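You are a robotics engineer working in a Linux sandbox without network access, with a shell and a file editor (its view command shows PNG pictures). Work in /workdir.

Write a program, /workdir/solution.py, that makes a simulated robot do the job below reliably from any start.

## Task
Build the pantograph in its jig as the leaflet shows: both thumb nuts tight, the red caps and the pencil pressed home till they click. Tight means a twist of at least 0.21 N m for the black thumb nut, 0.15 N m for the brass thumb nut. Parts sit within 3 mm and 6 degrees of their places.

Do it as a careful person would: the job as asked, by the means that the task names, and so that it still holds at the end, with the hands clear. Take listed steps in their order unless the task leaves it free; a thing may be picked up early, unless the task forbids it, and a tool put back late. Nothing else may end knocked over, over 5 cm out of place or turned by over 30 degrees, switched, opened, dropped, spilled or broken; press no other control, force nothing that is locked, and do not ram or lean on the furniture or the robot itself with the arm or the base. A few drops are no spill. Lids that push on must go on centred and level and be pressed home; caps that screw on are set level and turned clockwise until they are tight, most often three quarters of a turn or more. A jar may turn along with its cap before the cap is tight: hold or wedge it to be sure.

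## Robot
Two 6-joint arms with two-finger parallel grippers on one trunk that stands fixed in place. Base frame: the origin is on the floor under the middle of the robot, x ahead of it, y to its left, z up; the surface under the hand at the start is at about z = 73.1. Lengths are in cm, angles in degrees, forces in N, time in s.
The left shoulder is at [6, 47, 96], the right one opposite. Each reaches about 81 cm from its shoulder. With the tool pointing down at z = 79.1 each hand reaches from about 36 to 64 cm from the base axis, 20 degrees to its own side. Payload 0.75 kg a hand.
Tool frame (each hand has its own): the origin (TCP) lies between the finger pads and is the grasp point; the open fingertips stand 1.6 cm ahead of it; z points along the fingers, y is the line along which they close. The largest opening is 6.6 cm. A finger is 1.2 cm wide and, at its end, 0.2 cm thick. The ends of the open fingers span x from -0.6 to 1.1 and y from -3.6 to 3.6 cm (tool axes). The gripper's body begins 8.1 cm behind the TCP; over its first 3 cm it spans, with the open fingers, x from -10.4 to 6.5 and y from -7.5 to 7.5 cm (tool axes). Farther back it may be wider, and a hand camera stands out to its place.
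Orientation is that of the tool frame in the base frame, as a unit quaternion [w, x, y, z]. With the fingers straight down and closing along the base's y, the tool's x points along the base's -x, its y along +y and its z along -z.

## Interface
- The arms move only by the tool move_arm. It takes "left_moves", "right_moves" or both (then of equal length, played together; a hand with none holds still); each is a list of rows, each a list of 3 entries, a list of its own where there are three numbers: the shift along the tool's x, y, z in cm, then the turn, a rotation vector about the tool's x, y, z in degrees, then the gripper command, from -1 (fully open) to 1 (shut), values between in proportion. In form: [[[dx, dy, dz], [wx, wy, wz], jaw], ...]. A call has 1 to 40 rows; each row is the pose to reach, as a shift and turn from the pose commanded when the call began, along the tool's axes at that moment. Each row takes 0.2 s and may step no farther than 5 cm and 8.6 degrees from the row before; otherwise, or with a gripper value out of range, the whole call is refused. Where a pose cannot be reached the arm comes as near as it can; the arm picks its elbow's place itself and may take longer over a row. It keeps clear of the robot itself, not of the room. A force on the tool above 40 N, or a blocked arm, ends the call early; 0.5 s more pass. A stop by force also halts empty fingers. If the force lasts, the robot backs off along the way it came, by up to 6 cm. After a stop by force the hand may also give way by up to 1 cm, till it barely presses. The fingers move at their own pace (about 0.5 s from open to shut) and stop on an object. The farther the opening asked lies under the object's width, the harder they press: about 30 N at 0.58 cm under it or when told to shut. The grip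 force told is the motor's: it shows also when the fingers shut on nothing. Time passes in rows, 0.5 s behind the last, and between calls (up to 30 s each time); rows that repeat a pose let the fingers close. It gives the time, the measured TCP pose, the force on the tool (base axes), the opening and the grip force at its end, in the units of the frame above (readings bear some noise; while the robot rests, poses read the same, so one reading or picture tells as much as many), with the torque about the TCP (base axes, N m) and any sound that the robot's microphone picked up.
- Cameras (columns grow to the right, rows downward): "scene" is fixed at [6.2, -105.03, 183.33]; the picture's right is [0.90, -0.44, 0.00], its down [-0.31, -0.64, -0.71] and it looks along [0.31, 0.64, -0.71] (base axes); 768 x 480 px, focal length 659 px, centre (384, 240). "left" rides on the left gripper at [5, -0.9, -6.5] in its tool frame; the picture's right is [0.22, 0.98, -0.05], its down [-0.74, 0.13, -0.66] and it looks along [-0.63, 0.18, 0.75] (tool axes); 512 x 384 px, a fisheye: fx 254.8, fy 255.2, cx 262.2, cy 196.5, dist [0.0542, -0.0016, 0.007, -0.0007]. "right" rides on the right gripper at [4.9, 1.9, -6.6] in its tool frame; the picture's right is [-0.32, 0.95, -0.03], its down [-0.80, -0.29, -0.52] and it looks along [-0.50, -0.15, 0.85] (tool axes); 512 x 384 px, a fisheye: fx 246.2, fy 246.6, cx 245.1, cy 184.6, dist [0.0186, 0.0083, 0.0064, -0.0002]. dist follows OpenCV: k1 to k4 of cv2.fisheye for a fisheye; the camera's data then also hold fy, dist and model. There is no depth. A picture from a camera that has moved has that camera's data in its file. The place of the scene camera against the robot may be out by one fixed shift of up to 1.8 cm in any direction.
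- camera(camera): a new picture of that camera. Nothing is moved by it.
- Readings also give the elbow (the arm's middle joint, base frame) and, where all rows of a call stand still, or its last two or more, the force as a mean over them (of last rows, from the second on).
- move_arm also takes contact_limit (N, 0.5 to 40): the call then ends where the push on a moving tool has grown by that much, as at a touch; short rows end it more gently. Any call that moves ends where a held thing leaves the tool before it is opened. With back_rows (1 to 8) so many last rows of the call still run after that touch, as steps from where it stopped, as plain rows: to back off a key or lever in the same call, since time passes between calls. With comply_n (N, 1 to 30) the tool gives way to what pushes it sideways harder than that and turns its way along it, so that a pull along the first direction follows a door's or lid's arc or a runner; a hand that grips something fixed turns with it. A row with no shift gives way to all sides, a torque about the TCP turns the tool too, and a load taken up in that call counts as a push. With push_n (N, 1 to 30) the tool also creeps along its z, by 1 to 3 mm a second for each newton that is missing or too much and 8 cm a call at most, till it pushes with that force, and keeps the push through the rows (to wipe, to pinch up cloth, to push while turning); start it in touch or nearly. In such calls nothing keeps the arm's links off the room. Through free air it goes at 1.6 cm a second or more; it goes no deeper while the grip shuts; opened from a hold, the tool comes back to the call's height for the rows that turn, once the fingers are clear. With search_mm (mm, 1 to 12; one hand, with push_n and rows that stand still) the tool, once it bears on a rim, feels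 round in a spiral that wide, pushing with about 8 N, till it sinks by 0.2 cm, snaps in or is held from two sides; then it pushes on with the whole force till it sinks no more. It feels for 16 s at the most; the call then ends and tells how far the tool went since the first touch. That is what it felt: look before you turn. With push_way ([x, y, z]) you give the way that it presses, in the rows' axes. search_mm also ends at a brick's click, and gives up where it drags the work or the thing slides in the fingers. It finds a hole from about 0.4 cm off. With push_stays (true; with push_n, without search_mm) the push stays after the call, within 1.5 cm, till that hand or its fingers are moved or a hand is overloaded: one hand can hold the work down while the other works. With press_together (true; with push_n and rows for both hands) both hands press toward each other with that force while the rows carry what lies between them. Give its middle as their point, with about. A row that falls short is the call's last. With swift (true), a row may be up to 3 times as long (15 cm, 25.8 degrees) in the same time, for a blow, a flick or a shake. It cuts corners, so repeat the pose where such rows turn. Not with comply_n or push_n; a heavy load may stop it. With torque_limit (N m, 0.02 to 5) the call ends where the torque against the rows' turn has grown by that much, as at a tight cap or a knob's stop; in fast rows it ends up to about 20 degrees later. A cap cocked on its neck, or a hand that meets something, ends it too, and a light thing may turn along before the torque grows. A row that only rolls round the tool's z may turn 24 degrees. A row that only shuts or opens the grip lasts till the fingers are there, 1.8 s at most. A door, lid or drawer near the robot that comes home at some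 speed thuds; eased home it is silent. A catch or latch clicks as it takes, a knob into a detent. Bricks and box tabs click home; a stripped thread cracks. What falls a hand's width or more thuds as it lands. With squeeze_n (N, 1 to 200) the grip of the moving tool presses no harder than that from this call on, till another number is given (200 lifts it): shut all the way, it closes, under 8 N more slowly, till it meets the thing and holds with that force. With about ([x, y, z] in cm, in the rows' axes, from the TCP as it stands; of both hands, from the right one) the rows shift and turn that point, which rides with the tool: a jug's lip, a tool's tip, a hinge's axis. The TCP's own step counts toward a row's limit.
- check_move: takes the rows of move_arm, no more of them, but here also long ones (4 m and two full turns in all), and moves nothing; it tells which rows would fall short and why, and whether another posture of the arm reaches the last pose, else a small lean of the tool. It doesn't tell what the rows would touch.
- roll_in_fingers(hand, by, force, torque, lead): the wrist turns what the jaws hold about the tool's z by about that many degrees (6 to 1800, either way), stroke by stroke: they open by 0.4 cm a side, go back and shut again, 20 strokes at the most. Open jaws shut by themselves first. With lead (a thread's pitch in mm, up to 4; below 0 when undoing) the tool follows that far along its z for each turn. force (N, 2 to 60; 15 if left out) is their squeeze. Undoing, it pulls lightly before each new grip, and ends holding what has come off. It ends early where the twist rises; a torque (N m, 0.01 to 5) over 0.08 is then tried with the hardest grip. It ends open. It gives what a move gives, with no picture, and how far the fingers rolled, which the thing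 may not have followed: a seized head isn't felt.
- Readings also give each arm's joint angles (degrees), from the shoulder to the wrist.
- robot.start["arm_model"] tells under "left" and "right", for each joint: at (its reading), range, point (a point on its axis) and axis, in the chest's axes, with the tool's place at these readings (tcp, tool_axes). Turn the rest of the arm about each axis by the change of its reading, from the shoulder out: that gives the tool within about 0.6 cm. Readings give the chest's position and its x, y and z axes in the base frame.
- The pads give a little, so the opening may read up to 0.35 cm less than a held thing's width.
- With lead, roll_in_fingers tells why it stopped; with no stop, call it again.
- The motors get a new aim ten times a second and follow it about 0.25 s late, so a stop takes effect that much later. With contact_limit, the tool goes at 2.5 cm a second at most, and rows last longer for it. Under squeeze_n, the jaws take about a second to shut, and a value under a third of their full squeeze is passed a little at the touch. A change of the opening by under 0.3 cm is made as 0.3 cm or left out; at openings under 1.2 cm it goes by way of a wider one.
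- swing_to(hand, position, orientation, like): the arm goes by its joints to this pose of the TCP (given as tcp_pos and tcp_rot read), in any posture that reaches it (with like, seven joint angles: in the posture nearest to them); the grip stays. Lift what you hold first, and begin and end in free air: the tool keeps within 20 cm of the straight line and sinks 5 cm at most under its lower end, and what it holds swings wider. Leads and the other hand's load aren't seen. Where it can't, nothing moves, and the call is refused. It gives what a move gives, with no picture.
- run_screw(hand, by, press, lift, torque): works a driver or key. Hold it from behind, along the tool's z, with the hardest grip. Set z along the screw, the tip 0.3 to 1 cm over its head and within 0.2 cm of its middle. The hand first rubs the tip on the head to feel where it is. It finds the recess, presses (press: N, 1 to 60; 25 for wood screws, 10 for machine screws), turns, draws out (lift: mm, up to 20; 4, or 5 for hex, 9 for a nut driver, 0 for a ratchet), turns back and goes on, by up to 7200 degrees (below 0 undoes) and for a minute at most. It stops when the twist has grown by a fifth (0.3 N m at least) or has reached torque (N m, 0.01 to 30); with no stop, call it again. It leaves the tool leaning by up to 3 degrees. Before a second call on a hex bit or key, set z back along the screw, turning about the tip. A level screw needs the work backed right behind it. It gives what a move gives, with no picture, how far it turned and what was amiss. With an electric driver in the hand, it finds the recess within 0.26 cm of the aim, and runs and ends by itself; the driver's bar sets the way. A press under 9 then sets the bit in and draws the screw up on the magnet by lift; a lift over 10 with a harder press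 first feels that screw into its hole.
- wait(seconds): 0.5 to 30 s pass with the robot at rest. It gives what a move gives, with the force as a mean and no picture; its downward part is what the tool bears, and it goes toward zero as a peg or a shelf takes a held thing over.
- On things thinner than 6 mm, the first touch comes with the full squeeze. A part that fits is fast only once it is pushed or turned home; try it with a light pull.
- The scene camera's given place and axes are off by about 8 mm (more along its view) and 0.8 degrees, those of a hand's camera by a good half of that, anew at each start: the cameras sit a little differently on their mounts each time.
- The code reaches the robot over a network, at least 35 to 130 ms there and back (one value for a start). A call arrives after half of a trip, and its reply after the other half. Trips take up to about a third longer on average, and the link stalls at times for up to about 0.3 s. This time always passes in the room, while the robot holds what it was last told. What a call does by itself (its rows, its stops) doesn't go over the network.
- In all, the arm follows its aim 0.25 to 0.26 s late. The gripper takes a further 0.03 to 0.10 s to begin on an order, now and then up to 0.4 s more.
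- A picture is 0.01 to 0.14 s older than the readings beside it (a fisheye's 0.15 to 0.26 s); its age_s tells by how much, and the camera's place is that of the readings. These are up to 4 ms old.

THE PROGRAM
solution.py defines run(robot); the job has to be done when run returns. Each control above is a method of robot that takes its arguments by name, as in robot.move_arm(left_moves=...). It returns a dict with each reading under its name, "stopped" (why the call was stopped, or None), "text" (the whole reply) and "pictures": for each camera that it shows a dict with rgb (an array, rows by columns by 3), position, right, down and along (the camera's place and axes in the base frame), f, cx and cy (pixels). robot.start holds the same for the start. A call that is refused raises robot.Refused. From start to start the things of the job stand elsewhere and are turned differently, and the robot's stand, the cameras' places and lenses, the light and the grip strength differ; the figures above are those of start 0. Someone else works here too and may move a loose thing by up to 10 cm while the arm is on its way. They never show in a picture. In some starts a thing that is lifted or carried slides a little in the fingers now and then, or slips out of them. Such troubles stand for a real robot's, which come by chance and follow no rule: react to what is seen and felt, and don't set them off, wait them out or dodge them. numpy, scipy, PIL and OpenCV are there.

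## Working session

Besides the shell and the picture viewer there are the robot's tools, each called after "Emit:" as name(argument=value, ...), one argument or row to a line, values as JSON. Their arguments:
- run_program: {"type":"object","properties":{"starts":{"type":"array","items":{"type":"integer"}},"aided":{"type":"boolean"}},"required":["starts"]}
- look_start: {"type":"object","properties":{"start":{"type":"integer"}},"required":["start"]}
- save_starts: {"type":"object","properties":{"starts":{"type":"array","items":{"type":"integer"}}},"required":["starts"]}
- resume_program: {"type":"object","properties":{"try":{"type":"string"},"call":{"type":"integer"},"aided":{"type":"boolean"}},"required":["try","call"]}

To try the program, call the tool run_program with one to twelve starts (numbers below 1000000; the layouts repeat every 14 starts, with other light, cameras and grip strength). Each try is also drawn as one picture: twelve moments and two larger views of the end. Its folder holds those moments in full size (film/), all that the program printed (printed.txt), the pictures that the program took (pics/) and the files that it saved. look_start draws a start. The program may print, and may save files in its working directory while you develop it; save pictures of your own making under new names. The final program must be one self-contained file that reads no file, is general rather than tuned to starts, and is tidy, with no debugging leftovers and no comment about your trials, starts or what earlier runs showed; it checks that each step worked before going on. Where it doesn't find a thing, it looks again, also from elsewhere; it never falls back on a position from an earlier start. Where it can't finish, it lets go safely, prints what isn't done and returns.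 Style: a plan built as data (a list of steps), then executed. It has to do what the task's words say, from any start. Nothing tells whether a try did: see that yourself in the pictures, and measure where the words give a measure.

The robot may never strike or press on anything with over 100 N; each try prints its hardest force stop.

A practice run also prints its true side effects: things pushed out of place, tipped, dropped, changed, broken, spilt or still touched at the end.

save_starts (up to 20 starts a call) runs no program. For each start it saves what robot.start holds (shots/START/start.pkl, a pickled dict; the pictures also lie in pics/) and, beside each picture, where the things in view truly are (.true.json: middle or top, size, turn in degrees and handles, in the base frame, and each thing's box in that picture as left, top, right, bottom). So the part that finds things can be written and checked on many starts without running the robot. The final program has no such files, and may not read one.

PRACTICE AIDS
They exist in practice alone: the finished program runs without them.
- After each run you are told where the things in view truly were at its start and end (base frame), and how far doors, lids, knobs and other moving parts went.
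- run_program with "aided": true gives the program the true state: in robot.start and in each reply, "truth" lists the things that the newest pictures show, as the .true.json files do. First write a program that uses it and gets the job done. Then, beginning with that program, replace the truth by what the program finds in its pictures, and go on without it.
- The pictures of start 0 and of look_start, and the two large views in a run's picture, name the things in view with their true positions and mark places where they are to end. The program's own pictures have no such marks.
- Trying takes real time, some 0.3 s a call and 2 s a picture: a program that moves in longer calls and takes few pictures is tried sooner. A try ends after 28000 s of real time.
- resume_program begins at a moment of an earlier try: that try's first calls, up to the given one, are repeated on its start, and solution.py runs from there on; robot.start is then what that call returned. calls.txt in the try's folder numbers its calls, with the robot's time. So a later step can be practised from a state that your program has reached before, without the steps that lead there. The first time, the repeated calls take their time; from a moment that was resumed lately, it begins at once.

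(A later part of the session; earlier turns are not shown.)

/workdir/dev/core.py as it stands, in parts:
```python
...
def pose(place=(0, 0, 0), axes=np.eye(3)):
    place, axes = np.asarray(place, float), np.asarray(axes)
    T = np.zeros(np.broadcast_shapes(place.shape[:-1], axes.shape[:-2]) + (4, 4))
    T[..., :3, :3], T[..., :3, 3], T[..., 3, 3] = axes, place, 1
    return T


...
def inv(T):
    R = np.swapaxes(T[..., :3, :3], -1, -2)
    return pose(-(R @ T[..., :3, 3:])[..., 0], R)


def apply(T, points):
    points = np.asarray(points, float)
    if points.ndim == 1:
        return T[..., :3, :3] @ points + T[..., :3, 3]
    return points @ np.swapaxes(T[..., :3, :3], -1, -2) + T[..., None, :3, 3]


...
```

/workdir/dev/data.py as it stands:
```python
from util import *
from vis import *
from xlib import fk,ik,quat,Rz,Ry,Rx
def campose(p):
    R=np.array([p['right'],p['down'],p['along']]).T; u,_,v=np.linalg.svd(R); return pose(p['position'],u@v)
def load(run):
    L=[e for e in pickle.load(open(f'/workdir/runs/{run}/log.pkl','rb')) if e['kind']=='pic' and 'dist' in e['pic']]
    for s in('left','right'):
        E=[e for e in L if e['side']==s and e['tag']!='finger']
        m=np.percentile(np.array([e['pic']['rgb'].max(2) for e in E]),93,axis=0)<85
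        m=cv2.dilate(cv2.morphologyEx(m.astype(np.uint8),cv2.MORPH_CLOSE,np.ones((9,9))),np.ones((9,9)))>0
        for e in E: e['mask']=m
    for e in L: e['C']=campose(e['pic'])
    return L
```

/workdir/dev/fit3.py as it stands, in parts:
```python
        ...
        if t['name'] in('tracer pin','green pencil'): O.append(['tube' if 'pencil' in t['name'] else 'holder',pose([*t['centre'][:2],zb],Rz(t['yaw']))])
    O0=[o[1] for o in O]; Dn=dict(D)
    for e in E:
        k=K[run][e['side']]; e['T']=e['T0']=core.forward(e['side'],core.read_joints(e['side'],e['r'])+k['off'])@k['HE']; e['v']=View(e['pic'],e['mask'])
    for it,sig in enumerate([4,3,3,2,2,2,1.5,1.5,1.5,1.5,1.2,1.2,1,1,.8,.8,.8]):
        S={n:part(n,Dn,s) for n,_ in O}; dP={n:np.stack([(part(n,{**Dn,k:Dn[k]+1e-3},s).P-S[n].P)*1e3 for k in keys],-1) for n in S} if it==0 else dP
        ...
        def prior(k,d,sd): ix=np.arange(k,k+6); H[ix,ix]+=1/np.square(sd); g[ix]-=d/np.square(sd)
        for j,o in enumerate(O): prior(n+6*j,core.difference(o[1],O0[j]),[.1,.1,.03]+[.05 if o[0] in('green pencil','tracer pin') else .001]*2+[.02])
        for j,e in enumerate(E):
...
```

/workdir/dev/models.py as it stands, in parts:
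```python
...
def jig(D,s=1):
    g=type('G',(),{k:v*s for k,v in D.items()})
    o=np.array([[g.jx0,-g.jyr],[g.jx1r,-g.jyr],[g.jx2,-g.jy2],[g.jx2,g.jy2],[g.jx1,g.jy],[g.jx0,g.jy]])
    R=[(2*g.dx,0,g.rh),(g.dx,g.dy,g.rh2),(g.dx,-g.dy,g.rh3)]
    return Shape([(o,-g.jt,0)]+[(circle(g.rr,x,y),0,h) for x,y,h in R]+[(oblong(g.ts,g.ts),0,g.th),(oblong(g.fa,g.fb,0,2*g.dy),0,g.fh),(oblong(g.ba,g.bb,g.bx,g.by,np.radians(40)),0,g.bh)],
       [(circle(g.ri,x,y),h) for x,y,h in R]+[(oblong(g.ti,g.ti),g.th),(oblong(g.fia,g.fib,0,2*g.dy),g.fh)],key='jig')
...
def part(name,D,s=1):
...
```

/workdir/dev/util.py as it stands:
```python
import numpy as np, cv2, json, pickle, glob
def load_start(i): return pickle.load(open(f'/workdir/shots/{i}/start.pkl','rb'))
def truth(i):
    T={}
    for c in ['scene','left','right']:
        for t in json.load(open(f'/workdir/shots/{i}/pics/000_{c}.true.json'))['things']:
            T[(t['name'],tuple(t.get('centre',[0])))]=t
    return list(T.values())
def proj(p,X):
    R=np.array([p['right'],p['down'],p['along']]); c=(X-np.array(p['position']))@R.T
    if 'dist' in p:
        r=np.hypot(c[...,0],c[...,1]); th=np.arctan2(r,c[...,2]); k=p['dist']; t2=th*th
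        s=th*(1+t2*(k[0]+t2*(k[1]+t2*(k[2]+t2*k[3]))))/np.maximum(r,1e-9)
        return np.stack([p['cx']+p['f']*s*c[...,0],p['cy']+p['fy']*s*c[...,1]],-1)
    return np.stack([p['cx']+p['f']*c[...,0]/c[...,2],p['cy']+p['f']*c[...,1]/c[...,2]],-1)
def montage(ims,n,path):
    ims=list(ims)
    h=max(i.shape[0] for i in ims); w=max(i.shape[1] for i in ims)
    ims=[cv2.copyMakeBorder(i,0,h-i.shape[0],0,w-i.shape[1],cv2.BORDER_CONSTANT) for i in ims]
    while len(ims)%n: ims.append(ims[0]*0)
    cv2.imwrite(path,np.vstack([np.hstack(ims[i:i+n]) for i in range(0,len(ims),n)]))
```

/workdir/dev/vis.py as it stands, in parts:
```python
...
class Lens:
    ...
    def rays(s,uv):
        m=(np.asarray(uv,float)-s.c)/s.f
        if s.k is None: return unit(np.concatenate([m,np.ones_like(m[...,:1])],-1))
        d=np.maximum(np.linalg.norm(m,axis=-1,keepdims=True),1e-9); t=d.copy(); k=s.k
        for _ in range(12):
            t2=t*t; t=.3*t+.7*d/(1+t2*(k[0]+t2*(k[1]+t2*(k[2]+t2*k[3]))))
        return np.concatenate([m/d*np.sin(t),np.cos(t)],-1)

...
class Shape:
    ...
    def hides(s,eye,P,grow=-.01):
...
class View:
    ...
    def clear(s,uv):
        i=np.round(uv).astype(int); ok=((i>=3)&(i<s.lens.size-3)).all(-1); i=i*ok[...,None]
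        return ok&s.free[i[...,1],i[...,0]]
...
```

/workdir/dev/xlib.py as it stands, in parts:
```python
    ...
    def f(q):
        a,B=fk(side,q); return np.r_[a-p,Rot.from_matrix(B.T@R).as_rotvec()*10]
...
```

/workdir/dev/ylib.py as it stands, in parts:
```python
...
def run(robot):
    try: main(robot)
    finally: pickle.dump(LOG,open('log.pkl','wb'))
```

```bash
cd /workdir/dev; python3 - <<'E'
s=open('fit3.py').read()
s=s.replace("    O0=[o[1] for o in O]; Dn=dict(D)","""    a,dx,dy={'25':(.0096,-.38,-.02),'18':(-.014,-.05,.02),'t6':(.0113,.25,0)}[run[-2:]]
    for o in O: o[1]=pose([dx,dy,0],rot([0,0,a]))@o[1]
    O0=[o[1] for o in O]; Dn=dict(D); Dn.update(q1=4.68,q2=-4.68,or_=.8,oi=.42,ur=.76,bw=.99,er=.36,bra=.44,brb=.36,kr=.37)""")
s=s.replace("[.1,.1,.03]+","[.2,.2,.15]+").replace("[4,3,3,2,2,2,","[2,2,2,2,1.5,1.5,")
open('fit3.py','w').write(s)
E
time python3 fit3.py
```

```text
009_start25 cam [0.23 0.25 0.16 0.1  0.09 0.06] parts [-0.03  0.01  0.11]
009_start18 cam [0.29 0.34 0.2  0.07 0.09 0.06] parts [0.03 0.   0.02]
009_start6 cam [0.28 0.26 0.31 0.07 0.09 0.04] parts [ 0.03 -0.01  0.12]
kx [2.27, 2.27, 2.27]  ky [1.66, 1.66, 1.65]  kh [1.4, 1.37, 1.37]  kr [0.35, 0.36, 0.35]  kz [3.01, 2.99, 2.99]  kt [0.71, 0.67, 0.7]  tq [0.72, 0.72, 0.72]  t1 [1.38, 1.29, 1.42]  tr [0.26, 0.26, 0.27]  tz [3.49, 3.38, 3.49]  tt [0.62, 0.44, 0.64]  pr [0.73, 0.73, 0.74]  ph [1.32, 1.31, 1.32]  ps [0.3, 0.31, 0.31]  pz [3.44, 3.44, 3.43]  pt [0.18, 0.03, 0.31]  nr [1.63, 1.62, 1.61]  nh [1.16, 1.11, 1.12]  ni [0.42, 0.41, 0.41]  mr [1.27, 1.27, 1.28]  mh [1.08, 1.06, 1.05]  mi [0.31, 0.32, 0.31]  cr [0.83, 0.83, 0.83]  cz [1.23, 1.21, 1.2]  ct [0.85, 0.75, 0.78]  ch [1.39, 1.44, 1.4]  er [0.37, 0.36, 0.36]  ec [0.67, 0.66, 0.66]  e0 [4.1, 4.08, 4.1]  e1 [5.54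, 5.56, 5.55]  ur [0.76, 0.76, 0.76]  uh [4.67, 4.64, 4.62]  hq [1.41, 1.39, 1.4]  hh [1.14, 1.13, 1.12]  bw [0.99, 0.99, 0.99]  bt [0.57, 0.58, 0.59]  br [0.36, 0.35, 0.35]  q1 [4.68, 4.68, 4.67]  q2 [-4.69, -4.68, -4.68]  bra [0.45, 0.47, 0.44]  brb [0.36, 0.33, 0.36]  brs [0.37, 0.37, 0.38]  or_ [0.78, 0.78, 0.78]  oi [0.42, 0.41, 0.41]  oh [2.05, 2.05, 2.08]
real	0m25.754s
user	0m34.956s
sys	0m0.388s
```

View /workdir/tmp/a.png

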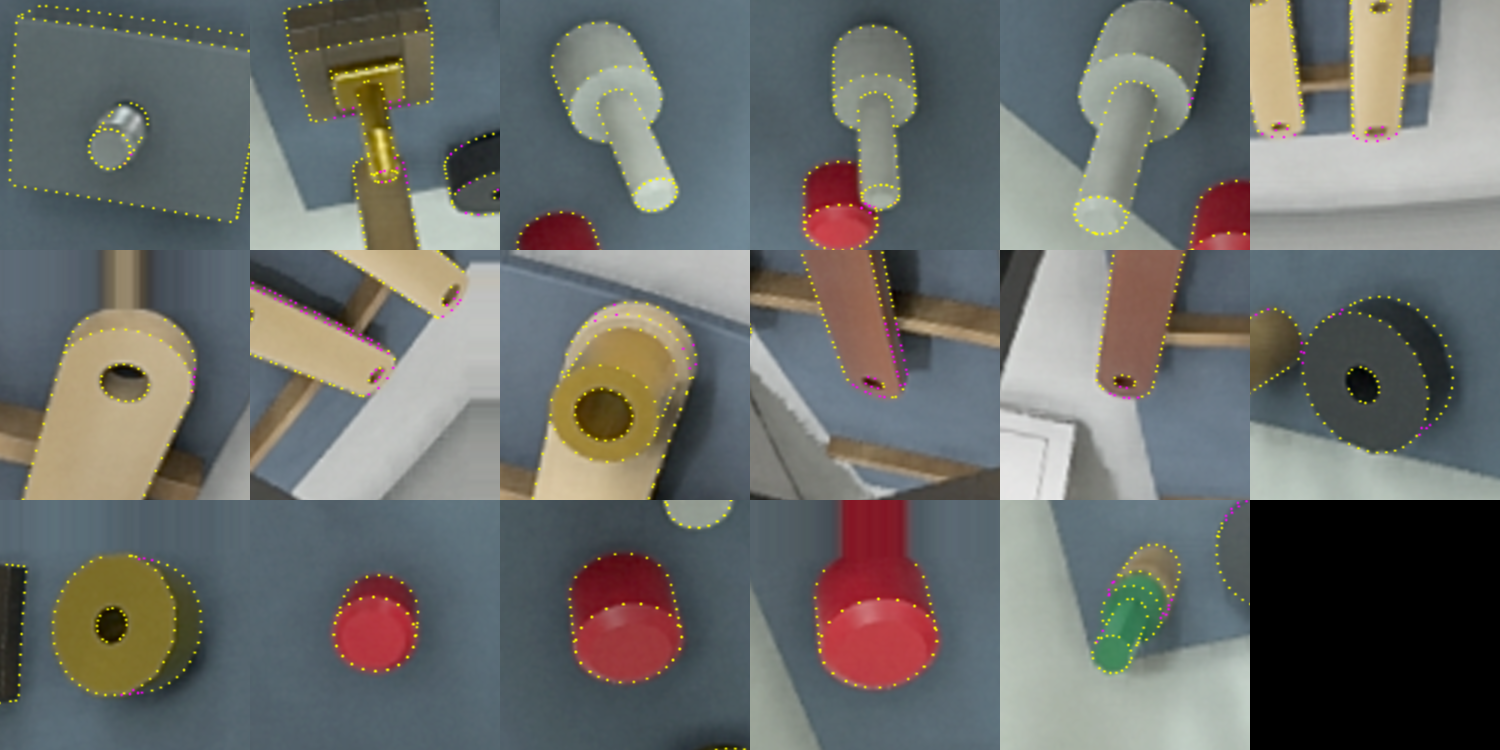

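```bash
cd /workdir/dev; cat > col1.py <<'E'
from data import *
from models import *
np.set_printoptions(precision=2,suppress=True,linewidth=200)
F=pickle.load(open('fit3.pkl','rb')); F2=pickle.load(open('fit2.pkl','rb')); ALL={}
for run in F:
    L=load(run); f=F[run]; s=f['s']; C={}; Wh={}
    uv=np.stack(np.meshgrid(np.arange(2,512,3),np.arange(2,384,3)),-1).reshape(-1,2)
    J=jig(D,s); Jw=jig(D,s); Jw.planes=Jw.planes[-1:]; Jw.balls=Jw.balls[-1:]
    for e,T in zip([e for e in L if e['tag']=='jig'],F2[run]['T']):
        v=View(e['pic'],e['mask']); u=uv[v.clear(uv)]; d=v.lens.rays(u)@T[:3,:3].T; P=T[:3,3]+d*80; c=v.im[u[:,1],u[:,0]]
        a=J.hides(T[:3,3],P,-.3); G=T[:3,3]-d*((T[2,3]+.8)/np.minimum(d[:,2],-.01))[:,None]; t=(G[:,0]<-6)&(G[:,0]>-15)&(abs(G[:,1])<15)
        if t.sum()>100: Wh.setdefault(e['side'],[]).append(np.r_[np.median(c[t],0),np.median(c[a],0)])
        C.setdefault(('jig',e['side']),[]).append(c[a]); C.setdefault(('wood',e['side']),[]).append(c[Jw.hides(T[:3,3],P,-.15)])
    for k in Wh: w=np.array(Wh[k]); print(run,k,'white,jig',w.mean(0),w.std(0)); Wh[k]=np.median(w,0)[:3]
    S={n:part(n,f['D'],s) for n,_ in f['O']}
    for e,T in zip([e for e in L if e['tag'] not in('jig','finger')],f['T']):
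        v=View(e['pic'],e['mask']); u=uv[v.clear(uv)]; d=v.lens.rays(u)@T[:3,:3].T; c=v.im[u[:,1],u[:,0]]; P=T[:3,3]+d*80
        big=np.array([S[n].hides(apply(inv(U),T[:3,3]),apply(inv(U),P),.15) for n,U in f['O']])
        for n,U in f['O']:
            if np.linalg.norm(U[:3,3]-T[:3,3])<30: C.setdefault((n,e['side']),[]).append(c[S[n].hides(apply(inv(U),T[:3,3]),apply(inv(U),P),-.15)&(big.sum(0)==1)])
        x=c/Wh[e['side']]; C.setdefault(('board',e['side']),[]).append(c[(big.sum(0)==0)&(x[:,2]>1.2*x[:,0])&(x[:,2]>x[:,1])])
    for (n,side),c in C.items():
        x=np.log((np.vstack(c)+4)/(Wh[side]+4)); y=np.c_[x[:,0]-x[:,1],x[:,2]-x[:,1],x[:,1]]; ALL.setdefault(n,[]).append(np.percentile(y,[8,50,92],axis=0).T.ravel())
for n in ALL:
    print(n)
    for r in ALL[n][::2 if len(ALL[n])>3 else 1]: print('   R/G',r[:3],'B/G',r[3:6],'G',r[6:])
E
python3 col1.py
```

```text
009_start25 left white,jig [214.04 215.69 216.49  68.94  97.88  86.91] [10.59 10.61 10.71  5.18  7.19  6.53]
009_start25 right white,jig [176.59 191.69 182.08  51.47  80.41  68.21] [8.04 8.62 8.58 3.84 5.37 4.9 ]
009_start18 left white,jig [136.21 158.83 141.35  53.85  83.65  68.7 ] [5.02 5.84 5.57 3.   4.4  3.78]
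009_start18 right white,jig [120.97 136.34 144.45  42.57  65.76  65.88] [ 8.82  9.93 10.87  3.59  5.27  5.49]
009_start6 left white,jig [188.4  196.41 171.29  61.91  87.08  73.77] [10.15 10.95  9.78  4.81  7.28  6.68]
009_start6 right white,jig [173.24 167.47 165.79  55.23  69.13  66.65] [11.99 11.97 12.35  4.62  5.65  5.78]
jig
   R/G [-0.36 -0.34 -0.13] B/G [-0.15 -0.12 -0.1 ] G [-1.15 -0.77 -0.64]
   R/G [-0.29 -0.27 -0.08] B/G [-0.11 -0.07 -0.05] G [-1.01 -0.63 -0.53]
   R/G [-0.32 -0.28 -0.01] B/G [-0.11 -0.03 -0.  ] G [-1.15 -0.8  -0.64]
wood
   R/G [0.01 0.13 0.17] B/G [-0.26 -0.22 -0.15] G [-1.99 -1.73 -1.1 ]
   R/G [0.   0.1  0.15] B/G [-0.23 -0.18 -0.12] G [-1.84 -1.55 -0.94]
   R/G [0.04 0.14 0.21] B/G [-0.25 -0.21 -0.12] G [-1.83 -1.5  -0.98]
anchor bar
   R/G [0.13 0.15 0.17] B/G [-0.39 -0.33 -0.29] G [-0.68 -0.37 -0.2 ]
   R/G [0.12 0.15 0.17] B/G [-0.33 -0.28 -0.23] G [-0.69 -0.29 -0.11]
   R/G [0.15 0.19 0.22] B/G [-0.4  -0.33 -0.27] G [-0.63 -0.32 -0.16]
pencil bar
   R/G [0.13 0.15 0.25] B/G [-0.95 -0.34 -0.28] G [-1.01 -0.35 -0.18]
   R/G [0.12 0.14 0.23] B/G [-0.73 -0.27 -0.22] G [-0.94 -0.22 -0.07]
   R/G [0.15 0.18 0.27] B/G [-0.92 -0.33 -0.25] G [-0.92 -0.34 -0.17]
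short bar
   R/G [0.38 0.46 0.51] B/G [-0.26 -0.2  -0.13] G [-1.44 -1.13 -0.96]
   R/G [0.23 0.39 0.44] B/G [-0.2  -0.15 -0.03] G [-1.35 -0.94 -0.72]
   R/G [0.31 0.46 0.53] B/G [-0.24 -0.15 -0.03] G [-1.45 -1.1  -0.81]
board
   R/G [-0.17 -0.15 -0.13] B/G [0.08 0.13 0.15] G [-1.87 -1.12 -0.82]
   R/G [-0.18 -0.16 -0.13] B/G [0.07 0.09 0.11] G [-1.54 -0.9  -0.65]
   R/G [-0.2  -0.17 -0.14] B/G [0.1  0.15 0.17] G [-1.5  -0.97 -0.69]
anchor block
   R/G [-0.11 -0.09 -0.06] B/G [0.05 0.09 0.12] G [-1.5  -0.95 -0.63]
   R/G [-0.09 -0.07 -0.04] B/G [0.03 0.07 0.1 ] G [-1.26 -0.92 -0.65]
   R/G [-0.08 -0.04  0.  ] B/G [0.03 0.07 0.11] G [-1.5  -0.98 -0.68]
tracer pin
   R/G [0.16 0.22 0.28] B/G [-1.63 -1.03 -0.71] G [-1.04 -0.46 -0.04]
   R/G [0.16 0.2  0.25] B/G [-1.3  -1.06 -0.74] G [-0.71 -0.42  0.11]
   R/G [0.13 0.17 0.24] B/G [-1.02 -0.8  -0.62] G [-0.8  -0.42 -0.1 ]
holder
   R/G [0.09 0.15 0.18] B/G [-0.27 -0.21 -0.1 ] G [-1.98 -1.34 -0.89]
   R/G [0.13 0.18 0.22] B/G [-0.24 -0.19 -0.14] G [-1.81 -1.35 -0.98]
   R/G [0.14 0.19 0.26] B/G [-0.23 -0.17 -0.11] G [-1.79 -1.42 -1.02]
pivot pin
   R/G [-0.02 -0.    0.02] B/G [-0.04 -0.02  0.01] G [-0.8  -0.38 -0.01]
   R/G [-0.01  0.01  0.03] B/G [-0.05 -0.03 -0.  ] G [-0.69 -0.28  0.01]
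   R/G [-0.01  0.02  0.06] B/G [-0.03  0.    0.03] G [-0.82 -0.36 -0.11]
black thumb nut
   R/G [-0.09 -0.04 -0.02] B/G [0.03 0.06 0.12] G [-2.24 -1.49 -1.14]
   R/G [-0.1  -0.05 -0.02] B/G [0.   0.03 0.1 ] G [-2.05 -1.38 -1.15]
   R/G [-0.06 -0.01  0.04] B/G [-0.01  0.03  0.11] G [-2.14 -1.46 -1.25]
brass thumb nut
   R/G [0.08 0.22 0.25] B/G [-1.22 -1.04 -0.67] G [-1.6  -0.7   0.02]
   R/G [0.09 0.22 0.23] B/G [-1.34 -1.23 -0.82] G [-1.37 -0.5  -0.32]
   R/G [0.12 0.24 0.27] B/G [-1.06 -0.95 -0.77] G [-1.46 -0.55 -0.46]
pivot cap
   R/G [1.31 1.62 2.03] B/G [0.15 0.24 0.46] G [-2.73 -1.74 -1.31]
   R/G [1.09 1.37 1.59] B/G [-0.19 -0.13 -0.05] G [-2.1  -1.36 -0.95]
   R/G [1.01 1.25 1.5 ] B/G [-0.    0.05  0.15] G [-2.16 -1.38 -1.02]
green pencil
   R/G [-0.99 -0.87 -0.71] B/G [-0.5  -0.46 -0.4 ] G [-0.99 -0.81 -0.61]
   R/G [-0.92 -0.77 -0.65] B/G [-0.49 -0.44 -0.38] G [-0.93 -0.65 -0.51]
   R/G [-0.77 -0.67 -0.53] B/G [-0.49 -0.42 -0.36] G [-1.   -0.75 -0.61]
tube
   R/G [0.23 0.26 0.29] B/G [-0.52 -0.47 -0.41] G [-1.3  -1.01 -0.78]
   R/G [0.27 0.31 0.35] B/G [-0.41 -0.38 -0.33] G [-1.15 -0.88 -0.64]
   R/G [0.28 0.33 0.37] B/G [-0.39 -0.34 -0.3 ] G [-1.13 -0.93 -0.74]
```

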